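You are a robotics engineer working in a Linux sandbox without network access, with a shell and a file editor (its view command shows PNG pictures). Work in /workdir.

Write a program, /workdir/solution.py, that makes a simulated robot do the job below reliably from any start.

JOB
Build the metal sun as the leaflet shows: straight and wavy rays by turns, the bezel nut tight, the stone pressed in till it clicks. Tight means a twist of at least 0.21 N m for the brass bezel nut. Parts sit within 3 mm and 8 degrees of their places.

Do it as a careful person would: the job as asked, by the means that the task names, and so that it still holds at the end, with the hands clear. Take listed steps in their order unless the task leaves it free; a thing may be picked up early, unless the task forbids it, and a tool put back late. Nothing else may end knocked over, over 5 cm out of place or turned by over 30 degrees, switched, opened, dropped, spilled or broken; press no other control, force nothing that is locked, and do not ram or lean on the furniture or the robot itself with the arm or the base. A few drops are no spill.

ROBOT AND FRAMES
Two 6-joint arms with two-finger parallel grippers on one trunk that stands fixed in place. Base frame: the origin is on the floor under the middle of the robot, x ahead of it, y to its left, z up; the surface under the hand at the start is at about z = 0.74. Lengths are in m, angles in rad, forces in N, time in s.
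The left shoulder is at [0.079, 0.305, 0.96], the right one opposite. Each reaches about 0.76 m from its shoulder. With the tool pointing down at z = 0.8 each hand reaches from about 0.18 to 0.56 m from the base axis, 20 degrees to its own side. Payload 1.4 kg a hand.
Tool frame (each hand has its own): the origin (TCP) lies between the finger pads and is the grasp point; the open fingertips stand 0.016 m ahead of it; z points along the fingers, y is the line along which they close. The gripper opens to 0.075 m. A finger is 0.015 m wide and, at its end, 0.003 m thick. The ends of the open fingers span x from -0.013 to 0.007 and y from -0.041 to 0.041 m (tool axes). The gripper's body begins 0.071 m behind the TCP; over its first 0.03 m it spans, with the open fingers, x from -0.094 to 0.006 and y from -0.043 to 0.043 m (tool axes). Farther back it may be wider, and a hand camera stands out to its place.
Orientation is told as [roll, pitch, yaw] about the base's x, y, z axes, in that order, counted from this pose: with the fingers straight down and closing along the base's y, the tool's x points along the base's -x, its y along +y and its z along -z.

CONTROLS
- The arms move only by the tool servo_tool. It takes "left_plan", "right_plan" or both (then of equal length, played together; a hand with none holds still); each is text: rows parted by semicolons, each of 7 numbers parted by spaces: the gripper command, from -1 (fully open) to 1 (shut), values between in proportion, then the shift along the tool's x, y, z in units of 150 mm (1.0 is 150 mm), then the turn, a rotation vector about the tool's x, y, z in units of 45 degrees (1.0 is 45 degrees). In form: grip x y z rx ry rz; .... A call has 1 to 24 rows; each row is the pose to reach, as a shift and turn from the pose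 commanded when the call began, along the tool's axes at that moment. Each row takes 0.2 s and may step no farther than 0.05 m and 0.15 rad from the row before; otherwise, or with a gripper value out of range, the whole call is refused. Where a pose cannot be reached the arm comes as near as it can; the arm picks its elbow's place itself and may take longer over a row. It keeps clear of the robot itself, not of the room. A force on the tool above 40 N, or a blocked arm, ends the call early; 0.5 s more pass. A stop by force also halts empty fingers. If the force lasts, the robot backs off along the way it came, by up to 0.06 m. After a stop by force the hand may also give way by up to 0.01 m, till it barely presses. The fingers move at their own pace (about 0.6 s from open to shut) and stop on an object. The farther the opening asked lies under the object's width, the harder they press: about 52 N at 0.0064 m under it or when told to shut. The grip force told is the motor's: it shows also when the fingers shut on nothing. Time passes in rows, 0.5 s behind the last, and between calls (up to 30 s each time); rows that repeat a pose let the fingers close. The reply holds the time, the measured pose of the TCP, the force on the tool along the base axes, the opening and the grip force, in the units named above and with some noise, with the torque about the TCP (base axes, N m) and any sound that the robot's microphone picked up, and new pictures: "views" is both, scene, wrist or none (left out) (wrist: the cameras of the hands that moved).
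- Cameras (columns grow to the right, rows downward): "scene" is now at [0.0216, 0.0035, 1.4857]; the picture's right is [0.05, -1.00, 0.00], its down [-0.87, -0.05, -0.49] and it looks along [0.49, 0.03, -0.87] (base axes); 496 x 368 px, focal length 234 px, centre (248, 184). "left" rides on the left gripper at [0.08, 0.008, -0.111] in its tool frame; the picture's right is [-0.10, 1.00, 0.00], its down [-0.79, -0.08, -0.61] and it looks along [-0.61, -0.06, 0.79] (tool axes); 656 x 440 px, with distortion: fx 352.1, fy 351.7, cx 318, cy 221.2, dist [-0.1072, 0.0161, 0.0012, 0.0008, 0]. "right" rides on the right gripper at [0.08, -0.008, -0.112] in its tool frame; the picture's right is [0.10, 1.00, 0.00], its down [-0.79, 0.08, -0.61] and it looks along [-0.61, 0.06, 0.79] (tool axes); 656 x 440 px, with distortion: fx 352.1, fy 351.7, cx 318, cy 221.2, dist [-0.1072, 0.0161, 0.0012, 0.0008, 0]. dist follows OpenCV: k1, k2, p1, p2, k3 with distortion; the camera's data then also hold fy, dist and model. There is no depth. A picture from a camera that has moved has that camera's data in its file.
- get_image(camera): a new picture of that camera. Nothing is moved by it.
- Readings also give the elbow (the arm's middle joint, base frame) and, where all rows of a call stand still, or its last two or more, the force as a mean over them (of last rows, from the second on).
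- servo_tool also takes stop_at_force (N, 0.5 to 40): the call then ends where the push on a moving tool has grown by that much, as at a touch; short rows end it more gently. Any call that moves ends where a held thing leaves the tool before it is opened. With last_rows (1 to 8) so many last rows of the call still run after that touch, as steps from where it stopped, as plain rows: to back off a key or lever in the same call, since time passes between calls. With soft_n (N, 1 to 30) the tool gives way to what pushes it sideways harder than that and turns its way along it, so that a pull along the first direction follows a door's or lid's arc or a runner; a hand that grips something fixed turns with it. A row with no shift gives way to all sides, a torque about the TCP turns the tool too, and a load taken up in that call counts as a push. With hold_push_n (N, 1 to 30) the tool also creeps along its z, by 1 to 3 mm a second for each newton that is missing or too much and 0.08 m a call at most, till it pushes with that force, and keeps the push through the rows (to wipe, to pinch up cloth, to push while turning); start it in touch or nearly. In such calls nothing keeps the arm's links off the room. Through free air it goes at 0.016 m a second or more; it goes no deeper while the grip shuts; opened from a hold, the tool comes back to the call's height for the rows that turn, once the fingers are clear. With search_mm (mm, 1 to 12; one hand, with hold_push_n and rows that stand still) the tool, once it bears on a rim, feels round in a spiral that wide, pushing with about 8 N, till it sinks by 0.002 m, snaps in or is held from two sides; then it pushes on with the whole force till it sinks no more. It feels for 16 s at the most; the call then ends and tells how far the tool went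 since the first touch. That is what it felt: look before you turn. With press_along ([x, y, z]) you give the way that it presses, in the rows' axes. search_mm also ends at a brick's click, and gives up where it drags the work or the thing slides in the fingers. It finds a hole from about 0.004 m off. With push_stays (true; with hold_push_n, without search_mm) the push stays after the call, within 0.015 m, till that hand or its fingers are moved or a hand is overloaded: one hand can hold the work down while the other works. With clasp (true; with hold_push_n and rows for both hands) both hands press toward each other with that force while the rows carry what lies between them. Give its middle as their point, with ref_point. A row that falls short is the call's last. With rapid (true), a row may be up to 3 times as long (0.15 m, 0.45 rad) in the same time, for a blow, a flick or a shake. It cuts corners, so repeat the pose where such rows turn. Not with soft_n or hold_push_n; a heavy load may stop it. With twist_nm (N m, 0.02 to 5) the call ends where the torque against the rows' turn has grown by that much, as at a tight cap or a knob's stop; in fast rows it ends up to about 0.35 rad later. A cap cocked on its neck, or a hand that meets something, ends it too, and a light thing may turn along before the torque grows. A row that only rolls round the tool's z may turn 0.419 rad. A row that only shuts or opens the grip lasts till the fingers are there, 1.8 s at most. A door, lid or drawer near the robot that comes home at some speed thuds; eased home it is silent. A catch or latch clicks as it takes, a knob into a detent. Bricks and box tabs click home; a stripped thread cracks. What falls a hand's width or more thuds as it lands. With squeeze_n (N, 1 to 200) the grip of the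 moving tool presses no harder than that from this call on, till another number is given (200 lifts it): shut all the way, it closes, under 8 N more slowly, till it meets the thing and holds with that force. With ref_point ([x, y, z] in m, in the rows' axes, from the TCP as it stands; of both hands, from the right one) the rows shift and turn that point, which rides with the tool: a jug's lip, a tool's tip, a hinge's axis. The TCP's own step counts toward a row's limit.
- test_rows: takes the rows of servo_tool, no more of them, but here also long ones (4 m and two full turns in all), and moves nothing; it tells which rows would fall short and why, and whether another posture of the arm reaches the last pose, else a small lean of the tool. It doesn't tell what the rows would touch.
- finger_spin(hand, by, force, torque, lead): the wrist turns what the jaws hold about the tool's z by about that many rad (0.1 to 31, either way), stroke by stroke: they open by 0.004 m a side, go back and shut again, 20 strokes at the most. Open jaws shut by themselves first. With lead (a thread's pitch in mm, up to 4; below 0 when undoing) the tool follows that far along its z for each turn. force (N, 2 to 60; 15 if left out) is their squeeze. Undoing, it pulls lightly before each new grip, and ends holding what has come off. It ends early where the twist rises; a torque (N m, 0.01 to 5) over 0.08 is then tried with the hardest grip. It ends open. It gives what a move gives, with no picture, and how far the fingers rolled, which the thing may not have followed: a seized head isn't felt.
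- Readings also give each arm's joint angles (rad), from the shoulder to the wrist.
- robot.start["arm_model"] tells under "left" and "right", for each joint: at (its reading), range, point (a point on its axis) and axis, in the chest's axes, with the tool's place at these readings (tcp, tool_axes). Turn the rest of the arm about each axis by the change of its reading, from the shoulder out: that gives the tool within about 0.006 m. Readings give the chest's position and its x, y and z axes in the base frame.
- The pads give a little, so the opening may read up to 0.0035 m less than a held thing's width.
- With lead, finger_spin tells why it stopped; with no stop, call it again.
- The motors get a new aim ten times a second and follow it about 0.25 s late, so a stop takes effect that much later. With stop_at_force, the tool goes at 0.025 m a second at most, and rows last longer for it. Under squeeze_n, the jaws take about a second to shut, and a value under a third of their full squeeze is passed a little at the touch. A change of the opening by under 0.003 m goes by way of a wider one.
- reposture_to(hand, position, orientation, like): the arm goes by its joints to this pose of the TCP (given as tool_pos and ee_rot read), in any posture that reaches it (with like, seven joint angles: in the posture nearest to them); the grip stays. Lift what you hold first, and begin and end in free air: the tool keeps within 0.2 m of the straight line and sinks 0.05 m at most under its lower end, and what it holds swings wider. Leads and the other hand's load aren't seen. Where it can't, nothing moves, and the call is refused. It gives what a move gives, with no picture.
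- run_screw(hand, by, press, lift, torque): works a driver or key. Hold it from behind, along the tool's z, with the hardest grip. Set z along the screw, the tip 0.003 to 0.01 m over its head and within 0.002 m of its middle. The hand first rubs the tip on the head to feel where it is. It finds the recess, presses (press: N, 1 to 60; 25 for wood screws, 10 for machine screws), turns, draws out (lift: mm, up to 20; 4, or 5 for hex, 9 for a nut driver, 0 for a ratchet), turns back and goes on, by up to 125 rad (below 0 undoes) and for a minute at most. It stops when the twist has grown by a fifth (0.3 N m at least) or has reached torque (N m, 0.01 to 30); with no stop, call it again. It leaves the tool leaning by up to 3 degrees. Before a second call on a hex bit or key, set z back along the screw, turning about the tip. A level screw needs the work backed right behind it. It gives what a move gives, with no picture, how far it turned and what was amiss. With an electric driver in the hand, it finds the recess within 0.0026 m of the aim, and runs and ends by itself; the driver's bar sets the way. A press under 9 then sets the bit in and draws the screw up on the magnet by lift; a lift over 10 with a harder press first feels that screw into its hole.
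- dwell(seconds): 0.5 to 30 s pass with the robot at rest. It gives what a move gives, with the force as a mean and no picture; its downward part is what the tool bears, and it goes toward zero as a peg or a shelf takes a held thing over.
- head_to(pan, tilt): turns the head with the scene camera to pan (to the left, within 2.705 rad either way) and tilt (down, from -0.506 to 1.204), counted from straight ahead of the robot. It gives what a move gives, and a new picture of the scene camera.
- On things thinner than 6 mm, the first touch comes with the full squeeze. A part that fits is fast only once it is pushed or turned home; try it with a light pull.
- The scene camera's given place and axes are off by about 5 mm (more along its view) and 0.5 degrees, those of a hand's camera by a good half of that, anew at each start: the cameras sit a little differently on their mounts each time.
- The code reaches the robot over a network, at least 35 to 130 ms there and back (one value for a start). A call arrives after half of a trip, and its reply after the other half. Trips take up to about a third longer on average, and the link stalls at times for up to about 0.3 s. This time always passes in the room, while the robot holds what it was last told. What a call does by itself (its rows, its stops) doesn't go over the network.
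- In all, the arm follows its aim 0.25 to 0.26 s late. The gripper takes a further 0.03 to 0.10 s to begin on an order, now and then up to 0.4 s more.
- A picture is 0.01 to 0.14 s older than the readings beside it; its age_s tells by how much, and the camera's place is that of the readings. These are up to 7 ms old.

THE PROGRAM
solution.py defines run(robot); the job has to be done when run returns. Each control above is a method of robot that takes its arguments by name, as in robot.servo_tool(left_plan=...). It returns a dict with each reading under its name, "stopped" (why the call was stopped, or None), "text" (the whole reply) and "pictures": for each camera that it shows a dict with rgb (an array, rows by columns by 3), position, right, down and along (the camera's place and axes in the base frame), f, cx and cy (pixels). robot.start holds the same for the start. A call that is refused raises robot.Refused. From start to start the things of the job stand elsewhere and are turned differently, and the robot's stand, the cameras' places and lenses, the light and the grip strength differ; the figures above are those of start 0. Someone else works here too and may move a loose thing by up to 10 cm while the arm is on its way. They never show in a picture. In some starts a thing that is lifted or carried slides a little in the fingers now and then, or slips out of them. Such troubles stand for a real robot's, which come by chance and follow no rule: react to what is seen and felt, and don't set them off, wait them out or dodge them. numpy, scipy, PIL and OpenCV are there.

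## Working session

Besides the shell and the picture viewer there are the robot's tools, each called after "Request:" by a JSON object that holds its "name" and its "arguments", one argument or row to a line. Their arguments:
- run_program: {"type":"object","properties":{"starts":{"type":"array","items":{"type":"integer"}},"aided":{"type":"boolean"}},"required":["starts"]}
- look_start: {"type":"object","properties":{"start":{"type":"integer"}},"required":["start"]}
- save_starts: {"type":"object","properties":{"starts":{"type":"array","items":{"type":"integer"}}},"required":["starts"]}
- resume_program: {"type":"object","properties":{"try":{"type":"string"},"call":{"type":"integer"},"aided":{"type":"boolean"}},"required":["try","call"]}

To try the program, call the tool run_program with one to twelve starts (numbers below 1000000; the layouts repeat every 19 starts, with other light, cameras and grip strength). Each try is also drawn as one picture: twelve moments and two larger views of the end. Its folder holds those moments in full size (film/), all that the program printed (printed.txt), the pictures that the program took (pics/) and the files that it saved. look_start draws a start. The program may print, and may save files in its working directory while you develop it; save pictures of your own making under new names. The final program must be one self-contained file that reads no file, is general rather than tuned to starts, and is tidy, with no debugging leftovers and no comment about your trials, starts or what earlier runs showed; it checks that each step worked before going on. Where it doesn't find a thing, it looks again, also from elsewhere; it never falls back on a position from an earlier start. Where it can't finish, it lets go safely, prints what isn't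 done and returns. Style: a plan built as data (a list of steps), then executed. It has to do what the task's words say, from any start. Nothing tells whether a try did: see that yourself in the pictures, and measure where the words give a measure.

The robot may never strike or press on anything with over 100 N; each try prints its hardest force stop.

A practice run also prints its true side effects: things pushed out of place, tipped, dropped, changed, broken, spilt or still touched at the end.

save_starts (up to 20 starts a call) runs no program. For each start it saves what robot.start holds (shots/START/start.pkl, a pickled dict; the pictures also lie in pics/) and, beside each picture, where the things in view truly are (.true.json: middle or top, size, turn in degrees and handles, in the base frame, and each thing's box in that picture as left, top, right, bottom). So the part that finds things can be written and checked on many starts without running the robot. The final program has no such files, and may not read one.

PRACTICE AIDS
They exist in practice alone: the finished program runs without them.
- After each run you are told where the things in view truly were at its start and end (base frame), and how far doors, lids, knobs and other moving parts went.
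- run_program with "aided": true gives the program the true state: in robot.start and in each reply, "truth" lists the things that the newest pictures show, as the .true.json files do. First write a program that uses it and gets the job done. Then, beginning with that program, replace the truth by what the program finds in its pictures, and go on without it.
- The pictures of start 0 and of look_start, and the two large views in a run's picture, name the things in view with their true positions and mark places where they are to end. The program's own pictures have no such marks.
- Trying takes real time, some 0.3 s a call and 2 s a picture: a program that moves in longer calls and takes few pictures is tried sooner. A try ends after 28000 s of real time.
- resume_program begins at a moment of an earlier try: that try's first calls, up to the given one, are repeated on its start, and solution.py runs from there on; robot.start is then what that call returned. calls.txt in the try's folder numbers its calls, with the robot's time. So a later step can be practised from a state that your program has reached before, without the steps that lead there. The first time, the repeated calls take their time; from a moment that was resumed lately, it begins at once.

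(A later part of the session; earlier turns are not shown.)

```bash
cd /workdir && cat src/c_vision.py src/d_calib.py
```

```text
# ---------------------------------------------------------------- pictures

@dataclass
class Fit:
    pose: np.ndarray      # of the thing, in the camera's frame
    weight: np.ndarray    # information matrix, for steps in the thing's frame
    score: float          # how many edge pixels agree
    share: float          # the share of the unhidden model edges that was found

    @property
    def merit(self):
        return self.score * self.share


class Picture:
    """One camera picture. `camera` is the best guess of the camera's pose in the base frame."""

    def __init__(self, data):
        self.rgb = np.ascontiguousarray(data["rgb"])
        self.focal = np.array([data["f"], data.get("fy", data["f"])])
        self.centre = np.array([data["cx"], data["cy"]])
        self.dist = data.get("dist", (0,) * 5)
        axes = np.transpose([data["right"], data["down"], data["along"]])
        self.camera = pose(data["position"], Rotation.from_matrix(axes).as_matrix())
        self.hidden = np.zeros(self.rgb.shape[:2], np.uint8)    # what the hand and its load cover
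        self.known = self.hidden.copy()                         # what is accounted for
        self.edges = self.find_edges()

    def project(self, points):
        depth = np.maximum(points[..., 2], 1e-3)
        x, y = (np.clip(points[..., i] / depth, -2, 2) for i in (0, 1))
        k1, k2, p1, p2, k3 = self.dist
        r2 = x * x + y * y
        gain = 1 + r2 * (k1 + r2 * (k2 + r2 * k3))
        return np.stack([x * gain + 2 * p1 * x * y + p2 * (r2 + 2 * x * x),
                         y * gain + p1 * (r2 + 2 * y * y) + 2 * p2 * x * y], -1) * self.focal + self.centre

    def find_edges(self):
        """Sub-pixel colour edges: places, normals and weights."""
        size, angle = gradients(self.rgb)
        v, u = np.indices(size.shape, np.float32)
        nu, nv = np.cos(angle), np.sin(angle)
        before, after = (cv2.remap(size, u + s * nu, v + s * nv, cv2.INTER_LINEAR) for s in (-1, 1))
        k = (size > before) & (size >= after) & (size > max(2.0, 2.5 * np.median(size)))
        k[:2] = k[-2:] = k[:, :2] = k[:, -2:] = False
        offset = 0.5 * (before[k] - after[k]) / (before[k] + after[k] - 2 * size[k])
        normals = np.c_[nu[k], nv[k]]
        return np.c_[u[k], v[k]] + offset[:, None] * normals, normals, np.minimum(size[k] / 10, 1)

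    def shows(self, pixels):
        u, v = np.round(pixels).astype(int).T
        rows, cols = self.hidden.shape
        inside = (u > 1) & (v > 1) & (u < cols - 2) & (v < rows - 2)
        return inside & (self.hidden[v.clip(0, rows - 1), u.clip(0, cols - 1)] == 0)

    def mask(self, shape, where, margin):
        """The pixels that a shape (posed in the camera's frame) covers."""
        mask = fill(self.hidden.shape, self.project(carry(where, shape.triangles)))
        return cv2.dilate(mask, cv2.getStructuringElement(cv2.MORPH_ELLIPSE, (2 * margin + 1,) * 2))

    def hide(self, shape, where):
        self.hidden |= self.mask(shape, where, 3)

    def explain(self, shape, where):
        """Leave out the edges and the colour of a known thing, so that what lies on it stands out."""
        pixels = self.project(carry(where, shape.points[shape.edges_seen(inv(where)[:3, 3])]))
        keep = cKDTree(pixels).query(self.edges[0])[0] > 2.0
        self.edges = tuple(values[keep] for values in self.edges)
        self.known |= self.mask(shape, where, 1)

    def pair_edges(self, shape, where, samples, reach):
        """Pair each edge pixel with a model sample that is near and runs the same way."""
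        places, normals, weights = self.edges
        points = carry(where, shape.points[samples])
        pixels = self.project(points)
        along = (self.project(points + 1e-4 * shape.tangents[samples] @ where[:3, :3].T) - pixels) @ [1, 1j]
        along = np.exp(1j * np.angle(along))
        near = np.flatnonzero(((places > pixels.min(0) - reach) & (places < pixels.max(0) + reach)).all(1))
        near = near[self.shows(places[near])]
        distance, j = cKDTree(pixels, balanced_tree=False).query(places[near], k=6, distance_upper_bound=reach + 2)
        j = np.minimum(j, len(samples) - 1)
        step = ((places[near] @ [1, 1j])[:, None] - (pixels @ [1, 1j])[j]) / along[j]
        square = np.abs(((normals[near] @ [1, 1j])[:, None] / along[j]).imag) > 0.9
        cost = np.abs(step.imag) + 0.1 * np.abs(step.real)
        cost[np.isinf(distance) | (np.abs(step.real) > 2.2) | ~square] = 100
        good = cost.min(1, initial=100) < reach
        j, near = j[good, cost[good].argmin(1)], near[good]
        return samples[j], places[near], np.c_[-along[j].imag, along[j].real], weights[near]

    def fit(self, shape, guess, spread, reaches=(8, 6, 4, 3, 2, 1.5, 1.2), behind=()):
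        """Fit a shape's edges; spread holds the guess's deviations, or its covariance.

        `behind` lists (shape, pose) of things that may hide some of the edges.
        """
        where, prior = guess, np.linalg.inv(spread if np.ndim(spread) == 2 else np.diag(np.square(spread)))
        for i, reach in enumerate(reaches):
            if i % 3 == 0:
                samples = shape.edges_seen(inv(where)[:3, 3])
                for other, there in behind:
                    points = carry(inv(there) @ where, shape.points[samples])
                    samples = samples[~other.hides(inv(there)[:3, 3], points)]
                if len(samples) < 10:
                    return Fit(guess, np.zeros((6, 6)), 0.0, 0.0)
            j, places, across, weights = self.pair_edges(shape, where, samples, reach)
            for _ in range(2):
                points = carry(where, shape.points[j])
                pixels = self.project(points)
                miss = ((places - pixels) * across).sum(1)
                slope = ((self.project(points + 1e-5 * where[:3, :3].T[:, None]) - pixels) * across).sum(2).T / 1e-5
                slope = np.c_[slope, np.cross(shape.points[j], slope)]
                trust = weights / (1 + (3 * miss / reach) ** 2) * (0.6 / reach) ** 2
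                weight = slope.T @ (slope * trust[:, None])
                pull = slope.T @ (trust * miss) + prior @ as_vector(inv(where) @ guess)
                where = where @ as_pose(np.linalg.solve(weight + prior, pull))
        pixels = self.project(carry(where, shape.points[samples]))
        pixels, close = pixels[self.shows(pixels)], places[np.abs(miss) < 0.9]
        found = (cKDTree(close).query(pixels)[0] < 2).sum() if len(close) else 0
        return Fit(where, weight, (weights * np.exp(-2 * miss ** 2)).sum(), found / max(len(pixels), 30))

    def from_above(self, frame, x, y, image=None):
        """The picture, or an image like it, laid on the plane z = 0 of a frame, with its rows along y."""
        grid = np.stack([*np.meshgrid(x, y), np.zeros((len(y), len(x)))], -1)
        pixels = self.project(carry(inv(self.camera) @ frame, grid)).astype(np.float32)
        return cv2.remap(self.rgb if image is None else image, pixels, None, cv2.INTER_LINEAR).astype(np.float32)

    def evidence(self, kind, plane, steps):
        """Three charts of a plane: how well the colour suits a kind of part, and which way edges run (two)."""
        image = self.from_above(plane, steps, steps)
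        fresh = self.from_above(plane, steps, steps, np.float32(self.hidden | self.known == 0))
        marks, (u, v) = np.zeros(self.hidden.shape, np.float32), np.round(self.edges[0]).astype(int).T
        marks[v, u] = self.edges[2] * (self.hidden[v, u] == 0)
        strength, angle = self.from_above(plane, steps, steps, cv2.dilate(marks, None)), gradients(image)[1]
        runs = cv2.GaussianBlur(np.dstack([np.cos(2 * angle), np.sin(2 * angle)]) * -strength[..., None], (0, 0), 1)
        return np.dstack([colour_match(image, kind) * fresh, 2 * runs])

    def search(self, kind, shape, attitudes, xy, radius, height=0.0, by_edges=False):
        """The likeliest distinct poses (base frame) of a shape that rests near xy in one of these attitudes."""
        middle = (shape.corners.min(0) + shape.corners.max(0)) / 2 * (kind in RAYS)
        size = norm(shape.corners - middle).max()
        cell = MM if radius + size < 0.1 else 1.5 * MM
        half, play = int(size / cell) + 14, int(radius / cell)
        plane = on_table(xy, height=height + 6 * MM)
        evidence = self.evidence(kind, plane, np.arange(-half - play, half + play + 1) * cell)
        eye, found = (inv(plane) @ self.camera)[:3, 3], []
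        for attitude in attitudes:
            place = attitude @ pose(-middle)
            place[2, 3] -= carry(place, shape.corners)[:, 2].min() + 6 * MM
            template = imprint(shape, place, eye, half, cell, by_edges)
            scores = cv2.matchTemplate(evidence[..., :template.shape[2]], template, cv2.TM_CCORR)
            for _ in range(2):
                _, score, _, peak = cv2.minMaxLoc(scores)
                found.append((score, plane @ shift(*(np.array(peak) - play) * cell) @ place))
                cv2.circle(scores, peak, int(0.02 / cell), -2, -1)
        distinct = []
        for score, place in sorted(found, key=lambda f: -f[0])[:60]:
            steps = [as_vector(inv(place) @ other) for other in distinct]
            if score > 0.5 and all(norm(s[:3]) > 0.012 or norm(s[3:]) > 0.3 for s in steps):
                distinct.append(place)
        return distinct


def gradients(rgb):
    """The steepness of the colour's change at each pixel, and its direction."""
    channels = np.array([[0.33, 0.4, 0.27], [0.55, 0.15, -0.7], [0.7, -0.9, 0.2]], np.float32)
    image = cv2.GaussianBlur(rgb.astype(np.float32), (0, 0), 0.7) @ channels.T
    gx, gy = cv2.Scharr(image, -1, 1, 0) / 32, cv2.Scharr(image, -1, 0, 1) / 32
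    xx, yy, xy = (gx * gx).sum(2), (gy * gy).sum(2), (gx * gy).sum(2)
    return np.sqrt(0.5 * (xx + yy + np.hypot(xx - yy, 2 * xy))), 0.5 * np.arctan2(2 * xy, xx - yy)


def fill(size, triangles):
    mask = np.zeros(size, np.uint8)
    for triangle in np.round(triangles * 16).astype(np.int32):
        cv2.fillConvexPoly(mask, triangle, 1, shift=4)
    return mask


def imprint(shape, place, eye, half, cell, with_edges):
    """What a shape adds to the charts of Picture.evidence, as a template."""
    def cast(points):
        points = carry(place, points)
        return (eye[:2] + (points[..., :2] - eye[:2]) * eye[2] / (eye[2] - points[..., 2:])) / cell + half

    body = fill((2 * half + 1,) * 2, cast(shape.triangles)).astype(np.float32)
    ring = cv2.dilate(body, np.ones((9, 9))) - body
    template = np.dstack([body / body.sum() - ring / ring.sum()] + [0 * body] * 2 * with_edges)
    if with_edges:
        k = shape.edges_seen(carry(inv(place), eye))
        cells = cast(shape.points[k])
        angle = bearing(cast(shape.points[k] + 1e-4 * shape.tangents[k]) - cells)
        u, v = np.round(cells).astype(int).clip(0, 2 * half).T
        np.add.at(template[..., 1:], (v, u), heading(2 * angle).T / len(k))
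    return template


def balanced(image):
    """The image with the grey table made neutral, and the table's brightness."""
    grey = (image.min(2) > 45) & (np.ptp(image, axis=2) < 0.2 * image.max(2))
    table = np.median(image[grey], axis=0) if grey.sum() > 100 else np.full(3, 150.0)
    return image * (table.mean() / table).astype(np.float32), table.mean()


def colour_match(image, kind):
    """From 1 where the colour suits the part to -1 on the table; 0 where it can't be told."""
    image, level = balanced(image)
    warmth = (image[..., 0] - image[..., 2]) / (image.sum(2) + 20)
    if kind == "stone":
        match = np.clip((-warmth - 0.12) / 0.06, -1, 1)
    else:
        match = np.clip((warmth - 0.07) / 0.05, -1, 1)
        glint = image.mean(2) > min(1.25 * level, 245)
        match[glint] = np.maximum(match[glint], 0.3)
    match[image.max(2) < 25] = 0
    return match


# ---------------------------------------------------------------- calibration

class Calibration:
    """A Kalman filter over both arms' errors and the places of the parts seen lying on the table."""
    ARM_SPREAD = np.ravel([
        [0.008, 0.008, 0.008, 0.04, 0.03, 0.05],       # joint offsets
        [0, 0.01, 0.05, 0.15, 0.05, 0],                # sag, by the hand's lever on each joint
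        [0.012, 0.012, 0.012, 0.003, 0.003, 0.003],    # errors that vary with each joint's angle
        [0.012, 0.012, 0.012, 0.003, 0.003, 0.003],
        [0.005, 0.005, 0.002, 0.008, 0.008, 0],        # the arm's foot
        [0.002, 0.002, 0.002, 0.005, 0.005, 0.005]])   # the gripper on its flange
    NOISE = np.diag(np.square([0.7 * MM] * 3 + [0.004] * 3))

    def __init__(self):
        size = len(self.ARM_SPREAD)
        self.slots = {side: slice(i * size, (i + 1) * size) for i, side in enumerate(SIDES)}
        self.state = np.zeros(2 * size)
        self.cover = np.diag(np.tile(self.ARM_SPREAD ** 2, 2))

    def tool(self, hand, q, state=None):
        """Where the tool truly is at these joint readings."""
        offset, sag, sine, cosine, foot, flange = (self.state if state is None else state)[
            self.slots[hand.side]].reshape(6, 6)
        tool, points, axes = hand.arm.chain(q)
        lever = np.cross(axes, carry(tool, [-0.035, 0, -0.09]) - points)[:, 2]
        q = q + offset + sag * lever + sine * np.sin(2 * q) + cosine * np.cos(2 * q)
        return pose(points[0]) @ as_pose(foot) @ pose(-points[0]) @ hand.arm.forward(q) @ as_pose(flange)

    def forget(self, part):
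        self.slots.pop(part, None)

    def learn(self, hand, part, fit):
        """Take in one sighting of a part that lies flat on the table."""
        seen = hand.tool @ hand.mount @ fit.pose
        if part not in self.slots:
            self.slots[part] = slice(len(self.state), len(self.state) + 3)
            self.state = np.r_[self.state, seen[:2, 3], yaw_of(seen)]
            self.cover = np.pad(self.cover, (0, 3)) + np.diag(np.pad([0.01, 0.01, 1.0], (len(self.cover), 0)))
        slot, period = self.slots[part], {"hub": np.pi / 5, "straight": 2 * np.pi, "wavy": 2 * np.pi}.get(part.kind)

        def miss(state):
            camera = self.tool(hand, hand.q, state) @ hand.mount
            step = inv(camera @ fit.pose) @ on_table(state[slot][:2], state[slot][2])
            yaw = yaw_of(step)
            return as_vector(step @ spin((wrap(yaw, period) if period else 0) - yaw))

        noise = np.linalg.inv(0.2 * fit.weight + np.eye(6)) + self.NOISE
        if not period:
            noise += np.diag([0, 0, 1e-6, 1e-3, 1e-3, 1])
        state, slope = self.state, np.zeros((6, len(self.state)))
        for _ in range(2):
            now = miss(state)
            for i in np.r_[self.slots[hand.side], slot]:
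                slope[:, i] = (miss(state + 1e-5 * (np.arange(len(state)) == i)) - now) / 1e-5
            surprise = slope @ (state - self.state) - now
            doubt = np.linalg.inv(slope @ self.cover @ slope.T + noise)
            gain = self.cover @ slope.T @ doubt
            state = self.state + gain @ surprise
        if surprise @ doubt @ surprise > 40:
            self.forget(part)
        else:
            for other, at in self.slots.items():
                if isinstance(other, Part) and other.pose is not None:
                    other.pose = shift(*(state - self.state)[at][:2]) @ other.pose
            self.state, self.cover = state, self.cover - gain @ slope @ self.cover
```

```bash
cd /workdir && cat src/e_hand.py src/f_see.py src/g_table.py
```

```text
# ---------------------------------------------------------------- hands

class Hand:
    """One arm with its gripper and camera. Poses given to it are true poses, not readings."""
    MOUNTS = {"left": pose((0.0803, 0.0077, -0.1113), (-0.496, -0.547, 1.602)),
              "right": pose((0.0803, -0.0077, -0.1113), (-0.534, -0.484, 1.4155))}
    FULL_OPENING = 0.075
    FRICTION = np.array([4, 14, 8, 12, 10, 7]) * 1e-3   # by how much each joint trails its aim
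    STIFFNESS = np.array([80, 80, 80, 40, 10, 10])      # N m for each rad beyond that

    def __init__(self, robot, side, calibration, sounds):
        self.robot, self.side, self.calibration, self.sounds = robot, side, calibration, sounds
        self.arm = Arm(robot.start["arm_model"][side], robot.start["chest position"])
        self.mount, self.mount_fits = self.MOUNTS[side], []
        self.take(robot.start)
        self.aim = self.q                         # the joint angles last commanded
        self.adrift = False                       # whether the robot's own idea of them may differ
        self.opening = self.FULL_OPENING          # the opening last commanded
        self.part = self.held = None              # what it holds, and that thing's pose in the tool frame
        self.gripped = self.grip_width = None     # that pose, and the opening, when the fingers closed
        self.sag = np.zeros(6)                    # by how much the joints fell short in the last descents

    def take(self, reply):
        self.reply = reply
        self.sounds += re.findall("snap|click|pop", str(reply.get("heard", "")))
        self.q = np.array(reply[self.side + "_joint angles"])[Arm.JOINTS]
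        self.width = reply[self.side + "_gripper_width"]
        return reply

    @property
    def tool(self):
        return self.calibration.tool(self, self.q)

    def room(self, tools):
        """Roughly how far (rad) the joints stay from their limits at these poses."""
        return self.arm.inverse(tools, self.calibration.state[self.calibration.slots[self.side]][:6])[1]

    def joints_for(self, tool):
        """The joint readings at which the tool truly has this pose."""
        reading = tool
        for _ in range(4):
            q = self.arm.inverse(reading)[0]
            reading = self.arm.forward(q) @ inv(self.calibration.tool(self, q)) @ tool
        q, room = self.arm.inverse(reading)
        if room < -0.08:
            raise Failure("a pose is out of the %s arm's reach" % self.side)
        return np.clip(q, *self.arm.limits.T)

    def play(self, aims, **options):
        """Send aims (joint angles) as rows. A stop that the options don't ask for is a failure, as is a slip."""
        grip = np.clip(1 - 2 * self.opening / self.FULL_OPENING, -1, 1)
        for start in range(0, len(aims), 24):
            origin, batch = inv(self.arm.forward(self.aim)), aims[start:start + 24]
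            rows = [as_vector(origin @ self.arm.forward(aim)) / ([0.15] * 3 + [np.pi / 4] * 3) for aim in batch]
            plan = "; ".join(" ".join("%.6f" % v for v in (grip, *row)) for row in rows)
            try:
                stopped = self.take(self.robot.servo_tool(**{self.side + "_plan": plan}, **options))["stopped"]
            except self.robot.Refused as refusal:
                raise Failure("the %s arm refused a move: %s" % (self.side, refusal))
            self.aim = self.q if stopped else batch[-1]
            self.adrift |= "out of reach" in self.reply["text"]
            if self.adrift:
                self.settle()
            if self.part and self.width < 0.6 * self.grip_width:
                raise Failure("the %s has slipped out of the fingers" % NAMES[self.part.kind])
            if stopped and not options:
                raise Failure("the %s arm was %s" % (self.side, stopped))
            if stopped:
                return

    def settle(self):
        """After the arm has fallen short of an aim, make the pose where it stands its new aim."""
        position, orientation, joints = (self.reply[self.side + key] for key in ("_tool_pos", "_ee_rot", "_joint angles"))
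        try:
            self.robot.reposture_to(hand=self.side, position=position, orientation=orientation, like=joints)
            self.aim, self.adrift = self.q, False
        except self.robot.Refused as refusal:
            print("The %s arm can't take up its aim here: %s" % (self.side, refusal))

    def strain(self, q, push, twist=0.0):
        """How far the aim has to lie beyond q for a push straight down (N) and a clockwise twist (N m)."""
        tool, points, axes = self.arm.chain(q)
        return -(np.cross(axes, tool[:3, 3] - points)[:, 2] * push + axes[:, 2] * twist) / self.STIFFNESS

    def bearing_load(self, q):
        return q + self.strain(q, -WEIGHTS[self.part.kind] if self.part else 0)

    def follow(self, path, **options):
        """Lead the joints along a path, each pushed on by what its friction holds it back."""
        aims, lead = [], np.clip(self.aim - self.bearing_load(self.q), -self.FRICTION, self.FRICTION)
        for last, q in zip([self.q] + path, path):
            lead = np.where(np.abs(q - last) > 1e-3, np.sign(q - last) * self.FRICTION, lead)
            aim = self.bearing_load(q) + lead
            aims.append(aim if self.arm.inverse(self.arm.forward(aim))[1] > -0.02 else q)
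        self.run(aims + aims[-1:], **options)

    def run(self, aims, **options):
        """Play aims, with rows put in where a step would be too long."""
        rows = [self.aim]
        for aim in aims:
            step = as_vector(inv(self.arm.forward(rows[-1])) @ self.arm.forward(aim))
            rows += list(np.linspace(rows[-1], aim, int(max(norm(step[:3]) / 0.046, norm(step[3:]) / 0.14)) + 2)[1:])
        self.play(rows[1:], **options)

    def line(self, first, last, step, bow=0.0):
        """Joint angles from first to last: the joints turn the tool, which keeps to a straight or bowed line."""
        start, end = (self.arm.forward(q)[:3, 3] for q in (first, last))
        aside = bow * np.r_[heading(bearing(end - start) + np.pi / 2), 0]
        count, path = int(max((norm(end - start) + 2 * abs(bow)) / step, np.abs(last - first).max() / 0.11)) + 1, []
        for t in np.arange(1, count + 1) / count:
            swept = self.arm.forward(first + t * (last - first))
            wanted = pose(start + t * (end - start) + aside * np.sin(np.pi * t), swept[:3, :3])
            options = np.r_[np.linspace(swept, wanted, 9), np.linspace(wanted, shift(0.12) @ wanted, 13)]
            q, room = self.arm.inverse(options)
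            path.append(q[np.where(room > 0, norm(options[:, :3, 3] - wanted[:3, 3]), np.inf).argmin()])
        return path

    def move(self, *tools, step=0.036):
        """Go through these poses, to within a few millimetres."""
        path = [self.q]
        for tool in tools:
            path += self.line(path[-1], self.joints_for(tool), step)
        self.follow(path[1:])

    def way_to(self, tool, height, bow=0.0):
        """The joints' path to a pose, with the fingertips at least this high on the way."""
        start, end = (shift(z=max(TABLE_Z + height - carry(m, [0, 0, 0.016])[2], 0)) @ m for m in (self.tool, tool))
        path = [self.q]
        if start[2, 3] > self.tool[2, 3] + 0.004 and self.room(start) > 0.02:
            path += self.line(path[-1], self.joints_for(start), 0.02)
        path += self.line(path[-1], self.joints_for(end), 0.036, bow)
        if end[2, 3] > tool[2, 3]:
            path += self.line(path[-1], self.joints_for(tool), 0.02)
        return path[1:]

    def travel(self, tool, height=0.05):
        self.follow(self.way_to(tool, height))

    def park(self):
        """Fold the arm away, out of the head camera's view of the table."""
        rest = on_table(self.arm.base, 50 * DEG * SIDES[self.side], 0.21) @ shift(0.17) @ pointing()
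        if norm(self.tool[:3, 3] - rest[:3, 3]) > 0.04:
            self.travel(rest, 0.07)

    def descend(self, tool, drop=0.012, within=1.0 * MM, tries=5):
        """Come down on a pose from above, every joint from a known side, till the readings agree with it."""
        goal, above = self.joints_for(tool), self.joints_for(shift(z=drop) @ tool)
        way = np.where(goal - above < -np.array([1, 0, 0, 0, 1, 1]), -1, 1)
        run_up = way * np.maximum(way * (goal - above), 0.008)
        for _ in range(tries):
            back = [q + self.sag - 1.5 * way * self.FRICTION for q in self.line(self.q, goal - run_up, 0.025)]
            down = [goal + self.sag + way * self.FRICTION - run_up * t for t in (1, 0.75, 0.5, 0.3, 0.12, 0, 0)]
            self.run([self.bearing_load(q) for q in back + back[-1:] + down])
            short = goal - self.q
            self.sag = np.clip(self.sag + 0.8 * short - 0.55 * np.clip(short, -0.005, 0.005), -0.05, 0.05)
            miss = as_vector(inv(shift(*tool[:3, 3])) @ self.tool @ inv(pose(turn=tool[:3, :3])))
            self.note("descend", mmdeg(miss), (self.sag * 1e3).round(0))
            if max(norm(miss[:2]), 0.5 * abs(miss[2]), 0.03 * norm(miss[3:])) < within:
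                return

    def sink(self, depth):
        """Carry a descent on, straight down."""
        change, count = self.joints_for(shift(z=-depth) @ self.tool) - self.q, int(abs(depth) / 0.002) + 1
        self.play([self.aim + change * min(i / count, 1) for i in range(1, count + 2)])

    def exert(self, push, twist=0.0):
        """Strain the joints for a push straight down (N) and a clockwise twist (N m); returns the twist felt."""
        strain = self.strain(self.q, push, twist)
        aim = self.q + strain + 0.7 * np.clip(2 * strain, -self.FRICTION, self.FRICTION)
        self.run([(self.aim + aim) / 2] + [aim] * 3)
        return self.reply[self.side + "_moment"][2]

    def screw(self, centre, angle):
        """Turn clockwise round an upright axis, bearing down lightly, till the twist rises."""
        start, axis, count = inv(shift(*centre)) @ self.tool, shift(*centre), int(angle / 0.13) + 1
        self.follow([self.joints_for(shift(z=-0.003 * min(i / 4, 1)) @ axis @ spin(-angle * i / count) @ start)
                     for i in range(1, count + 1)], twist_nm=0.16)
        return self.reply[self.side + "_moment"][2]

    def grip(self, opening):
        self.opening, self.sag = opening, np.zeros(6)
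        self.play([self.aim] * 3)

    def look(self):
        """A picture from this hand's camera, with the fingers left out of it."""
        picture = Picture(self.robot.get_image(camera=self.side)["pictures"][self.side])
        fingers = jaws(self.width)
        if self.width > 0.07 and len(self.mount_fits) < 7:
            nominal, spread = self.MOUNTS[self.side], [3 * MM] * 3 + [0.004] * 3
            fit = max((picture.fit(fingers, inv(nominal) @ shift(x), spread, (14, 10, 8, 6, 4, 3, 2, 1.5, 1.2))
                       for x in (-3 * MM, 0, 3 * MM)), key=lambda f: f.score)
            self.mount_fits.append(as_vector(inv(fit.pose) @ inv(nominal)))
            self.mount = as_pose(np.median(self.mount_fits, axis=0)) @ nominal
        picture.camera = self.tool @ self.mount
        picture.hide(fingers, inv(self.mount))
        return picture


# ---------------------------------------------------------------- measuring parts

WIDE, FINE = (10, 8, 6, 6, 4, 4, 3, 2, 1.5, 1.2), (3, 2, 1.5, 1.2)
LIES = {"hub": (30, (0, 15, 30)), "plate": (30, (0, 15, 30)),     # how a part may lie: steps of turn, and tilts
        "nut": (20, range(0, 181, 30)), "stone": (20, range(0, 181, 30)),
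        "straight": (5, (0, 90, 165, -165, -90)), "wavy": (5, (0, 90, 170, -170, -90))}


def spread_of(kind, across, up, tilt, turn):
    return [across, across, up, tilt, tilt, turn if kind in RAYS + ("hub",) else 1e-4]


def attitudes(step, tilts=(0,)):
    """Turns about a part's x axis by each tilt, and then about the upright in steps (degrees)."""
    return [spin(yaw * DEG) @ pose(turn=(tilt * DEG, 0, 0)) for tilt in tilts for yaw in range(0, 360, step)]


def locate(picture, part, xy, radius, taken=()):
    """The fit of a part that lies upright near xy but not at one of the taken places, or None."""
    kind, found = part.kind, []
    for height in None, 0.0, -0.008, 0.008, -0.018, 0.018, -0.028, 0.028:
        if height is None:
            guesses = [] if part.pose is None else [levelled(part.pose)]
        else:
            turns = attitudes(5 if kind in RAYS else 360)
            guesses = picture.search(kind, part.shape, turns, xy, radius + abs(height), height)
        if kind == "hub":
            guesses = [guess @ spin(yaw * DEG) for guess in guesses[:1] for yaw in range(0, 36, 9)]
        for guess, reaches in itertools.product(guesses[:4], (WIDE, WIDE[4:])):
            fit = picture.fit(part.shape, inv(picture.camera) @ guess, spread_of(kind, 0.005, 0.01, 0.05, 0.1), reaches)
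            seen, eye = Part(kind, picture.camera @ fit.pose), picture.camera[:3, 3]
            grounded = eye[:2] + (seen.xy - eye[:2]) * (eye[2] - TABLE_Z) / (eye[2] - seen.pose[2, 3])
            vacant = all(min(norm(seen.xy - other), norm(grounded - other)) > 0.016 for other in taken)
            if fit.score > 50 and fit.share > 0.7 and vacant:
                found.append((fit.share - 2 * norm(seen.xy - xy), len(found), fit))
        if found and max(found)[2].share > (0.9 if height is None else 0.82):
            break
    return max(found)[2] if found else None


def measure(hand, picture, part, xy, radius, taken=()):
    """Find a part in a hand's picture, learn from it, and note its pose as that hand sees it from here."""
    fit = locate(picture, part, xy, radius, taken)
    if fit is None:
        return False
    if fit.share > 0.78:
        hand.calibration.learn(hand, part, fit)
    picture.camera = hand.tool @ hand.mount
    guess = inv(picture.camera) @ levelled(picture.camera @ fit.pose)
    fit = picture.fit(part.shape, guess, spread_of(part.kind, 0.005, 0.002, 0.006, 0.1), FINE)
    part.pose = levelled(picture.camera @ fit.pose)
    Hand.note("measure", hand.side[0], part.kind, mmdeg(as_vector(picture.camera @ fit.pose)), round(fit.share, 2))
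    return True


def measure_held(hand, picture):
    """Note how the part sits between the fingers, and leave it out of the picture from here on."""
    kind, shape, camera = hand.part.kind, hand.part.shape, inv(hand.mount)
    firm = picture.fit(shape, camera @ hand.gripped, spread_of(kind, 0.002, 0.0005, 0.005, 0.15), WIDE)
    spread, pivot = spread_of(kind, 0.004, 0.003, 0.06 if kind in RAYS else 0.015, 0.15), shift(0.02)
    guesses = [hand.gripped, hand.held]
    if firm.share < 0.8:
        guesses += [shift(x, 0, z) @ hand.held @ pivot @ spin(angle) @ inv(pivot) for x in (0, -0.006, 0.006)
                    for z in (0, 0.005) for angle in (np.arange(-3, 4) * 0.13 if kind in RAYS else [0])]
    slid = max((picture.fit(shape, camera @ guess, spread, WIDE) for guess in guesses), key=lambda f: f.score)
    fit = slid if slid.score > (1 if kind == "stone" else 1.13) * firm.score else firm
    Hand.note("held", kind, mmdeg(as_vector(inv(hand.gripped) @ hand.mount @ fit.pose)), round(fit.share, 2), int(firm.score), int(slid.score))
    if fit.share < 0.45:
        raise Failure("the %s isn't seen between the fingers" % NAMES[kind])
    hand.held = hand.mount @ fit.pose
    picture.hide(shape, fit.pose)


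def account_for(picture, parts):
    """Leave out of a picture those of these parts that show where they are thought to be."""
    fits = [(p.shape, picture.fit(p.shape, inv(picture.camera) @ p.pose, spread_of(p.kind, 0.003, 0.002, 0.01, 0.03), WIDE))
            for p in parts]
    for shape, fit in fits:
        if fit.share > 0.4:
            picture.explain(shape, fit.pose)


def find_astray(pictures, part, xy, radius, others):
    """(share of its edges found, pose) of a part that two pictures show near xy, lying any way up."""
    kind, shape, found = part.kind, part.shape, [(0, 0, 0, None)]
    step, tilts = (4, [0]) if part.built else LIES[kind]
    spread = np.array(spread_of(kind, 0.006, 0.006, 0.01 if part.built else 0.2, 0.15))
    discs = np.concatenate([[[*xy, TABLE_Z, 1]]] + [p.discs for p in others])
    for first, second in itertools.permutations(pictures):
        for guess in first.search(kind, shape, attitudes(step, tilts), xy, radius, by_edges=True)[:8]:
            towards = first.camera[:3, 3] - guess[:3, 3]
            starts = [shift(*(towards * rise / towards[2])) @ guess @ spin(yaw * DEG)
                      for rise in (0, 0.008, 0.018) for yaw in (range(0, 36, 9) if kind == "hub" else [0])]
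            fit = max((first.fit(shape, inv(first.camera) @ start, spread, WIDE) for start in starts),
                      key=lambda f: f.merit)
            if fit.share < 0.3:
                continue
            cover = np.linalg.inv(0.2 * fit.weight + np.diag(spread ** -2)) + np.diag(np.square([0.0015] * 3 + [0.01] * 3))
            again = second.fit(shape, inv(second.camera) @ first.camera @ fit.pose, cover, WIDE[2:])
            where = second.camera @ again.pose
            corners = carry(where, shape.corners)
            beneath = discs[(norm(corners[:, None, :2] - discs[:, :2]) < discs[:, 3]).any(0), 2].max()
            unsupported = max(TABLE_Z - corners[:, 2].min(), corners[:, 2].min() - beneath, 0)
            belief = np.exp(-(unsupported / 0.014) ** 2)
            found.append((belief * np.sqrt(fit.merit * again.merit), len(found),
                          belief * np.sqrt(fit.share * again.share), where))
    Hand.note("astray?", kind, " | ".join("%d %.2f %s %d" % (f[0], f[2], (f[3][:3, 3] * 1e3).round(), tilt_of(f[3]) / DEG) for f in sorted(found[1:], key=lambda f: -f[0])[:4]))
    return max(found)[2:]


# ---------------------------------------------------------------- the table as the head camera sees it

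@dataclass(eq=False)
class Spot:
    points: np.ndarray
    kinds: list       # what it may be, the likeliest first

    @property
    def xy(self):
        return self.points.mean(0)

    @property
    def size(self):
        return norm(self.points - self.xy).max()


class TableView:
    """The table's near and right edges, what stands on it, and the coloured spots that may be parts."""
    CELL = 3 * MM
    X, Y = np.arange(0.12, 0.88, CELL), np.arange(-0.75, 0.75, CELL)
    LOOKS = {"hub": (90, 0.3, 1), "plate": (88, 0.65, 1), "nut": (36, 0.3, 1),
             "straight": (41, 0.3, 3.3), "wavy": (41, 0.65, 2.6)}   # root of the area (mm), redness, slenderness

    def __init__(self, picture, offset):
        image = picture.from_above(on_table(-offset), self.X, self.Y)
        soft = cv2.GaussianBlur(image, (0, 0), 1)
        slope = np.hypot(*np.gradient(soft, axis=(0, 1))).max(2)
        plain = (slope < 3) & (soft.min(2) > 80) & (np.ptp(soft, axis=2) < 0.25 * soft.max(2))
        labels, _ = ndimage.label(ndimage.binary_opening(plain, iterations=2))
        table = labels == 1 + np.bincount(labels.ravel())[1:].argmax()
        rows, cols = table[table.sum(1) > 50], table[:, table.sum(0) > 50]
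        self.near = self.X[int(np.percentile(rows.argmax(1), 20))] - 2 * self.CELL
        self.right = self.Y[int(np.percentile(cols.argmax(0), 20))] - 2 * self.CELL
        top = (self.X > self.near + 0.012) & (self.Y[:, None] > self.right + 0.012)

        behind = self.behind_leaflet(table)
        leaflet = behind > 0
        self.leeway = np.where(leaflet, -behind, ndimage.distance_transform_edt(~leaflet) * self.CELL)

        weight = cv2.GaussianBlur(table.astype(np.float32), (0, 0), 12)[..., None] + 1e-6
        ratio = soft / (cv2.GaussianBlur(soft * table[..., None], (0, 0), 12) / weight + 1)
        stuff = top & ~table & (self.leeway > 0.01) & (np.abs(ratio - 1).max(2) > 0.12)
        labels, count = ndimage.label(ndimage.binary_fill_holes(ndimage.binary_closing(stuff)), np.ones((3, 3)))
        self.spots, clutter = [], leaflet
        blue = ratio[..., 2] - ratio[..., 0] > 0.1 * ratio.sum(2)
        for blob in (labels == i + 1 for i in range(count)):
            points = self.cells(blob)
            if len(points) >= 25:
                kinds = self.guess(points, *ratio[blob].mean(0))
                if kinds and points[:, 0].mean() < 0.8:
                    self.spots.append(Spot(points, kinds))
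                    if "stone" not in kinds and (blob & blue).sum() > 15:
                        self.spots.append(Spot(self.cells(blob & blue), ["stone"]))
                else:
                    clutter = clutter | blob
        self.room = ndimage.distance_transform_edt(top & ~clutter) * self.CELL

    def cells(self, mask):
        return np.c_[self.X[mask.nonzero()[1]], self.Y[mask.nonzero()[0]]]

    def shows(self, part):
        """Whether spots of the right colour lie where a part is thought to be."""
        points = np.concatenate([np.ones((1, 2))] + [s.points for s in self.spots if part.kind in s.kinds])
        return (cKDTree(points).query(part.discs[:, :2])[0] < 0.016).mean() > 0.6

    def unexplained(self, parts):
        """The spots, or what is left of them, beside these parts."""
        spots = []
        for spot in self.spots:
            discs = np.concatenate([[[1, 1, 0, 0]]] + [p.discs for p in parts if p.kind in spot.kinds])
            left = (norm(spot.points[:, None] - discs[:, :2]) > discs[:, 3] + 0.012).all(1)
            if left.sum() > 15:
                spots.append(Spot(spot.points[left], spot.kinds))
        return spots

    def behind_leaflet(self, table):
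        """How far each cell lies behind the leaflet's foot: the longest line where the table ends early."""
        front = self.X[::-1][table[:, ::-1].argmax(1)]
        rows = np.flatnonzero(table.any(1) & (front < 0.82) & (front > 0.5))
        most, behind = 40, np.tile(self.X - 0.85, (len(self.Y), 1))
        for slant in np.arange(-0.5, 0.5, 0.02) if len(rows) else []:
            y, depth = self.Y[rows], front[rows] - slant * self.Y[rows]
            agree = (np.abs(depth - depth[:, None]) < 0.005) & (np.abs(y - y[:, None]) < 0.24)
            line = agree.sum(1).argmax()
            if agree[line].sum() > most:
                most, span = agree[line].sum(), y[agree[line]]
                beside = np.abs(self.Y - (span[0] + span[-1]) / 2) < 0.235
                behind = beside[:, None] * (self.X - depth[line] - slant * self.Y[:, None] - 2 * self.CELL)
        return behind

    def guess(self, points, red, green, blue):
        """The kinds of part that a blob of this shape and colour (against the table's) may be."""
        warmth = (red - blue) / (red + green + blue)
        if warmth < 0.015:
            return ["stone"] if warmth < -0.06 and green > 0.88 * blue and len(points) < 200 else []
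        redness = (red - green) / (red - blue)
        short, long = np.linalg.eigvalsh(np.cov(points.T))
        extent, slender = np.sqrt(len(points)) * self.CELL / MM, np.sqrt(long / (short + 1e-9))
        unlike = {kind: (np.log(extent / a) / 0.2) ** 2 + ((redness - b) / 0.15) ** 2 + (np.log(slender / c) / 0.35) ** 2
                  for kind, (a, b, c) in self.LOOKS.items()}
        return sorted(unlike, key=unlike.get)

    def at(self, chart, xy):
        """The values of a chart (`room`: to edges and clutter; `leeway`: to the leaflet) at places."""
        i, j = (np.clip(np.round((np.asarray(xy)[..., k] - axis[0]) / self.CELL).astype(int), 0, len(axis) - 1)
                for k, axis in enumerate((self.X, self.Y)))
        return chart[j, i]
```

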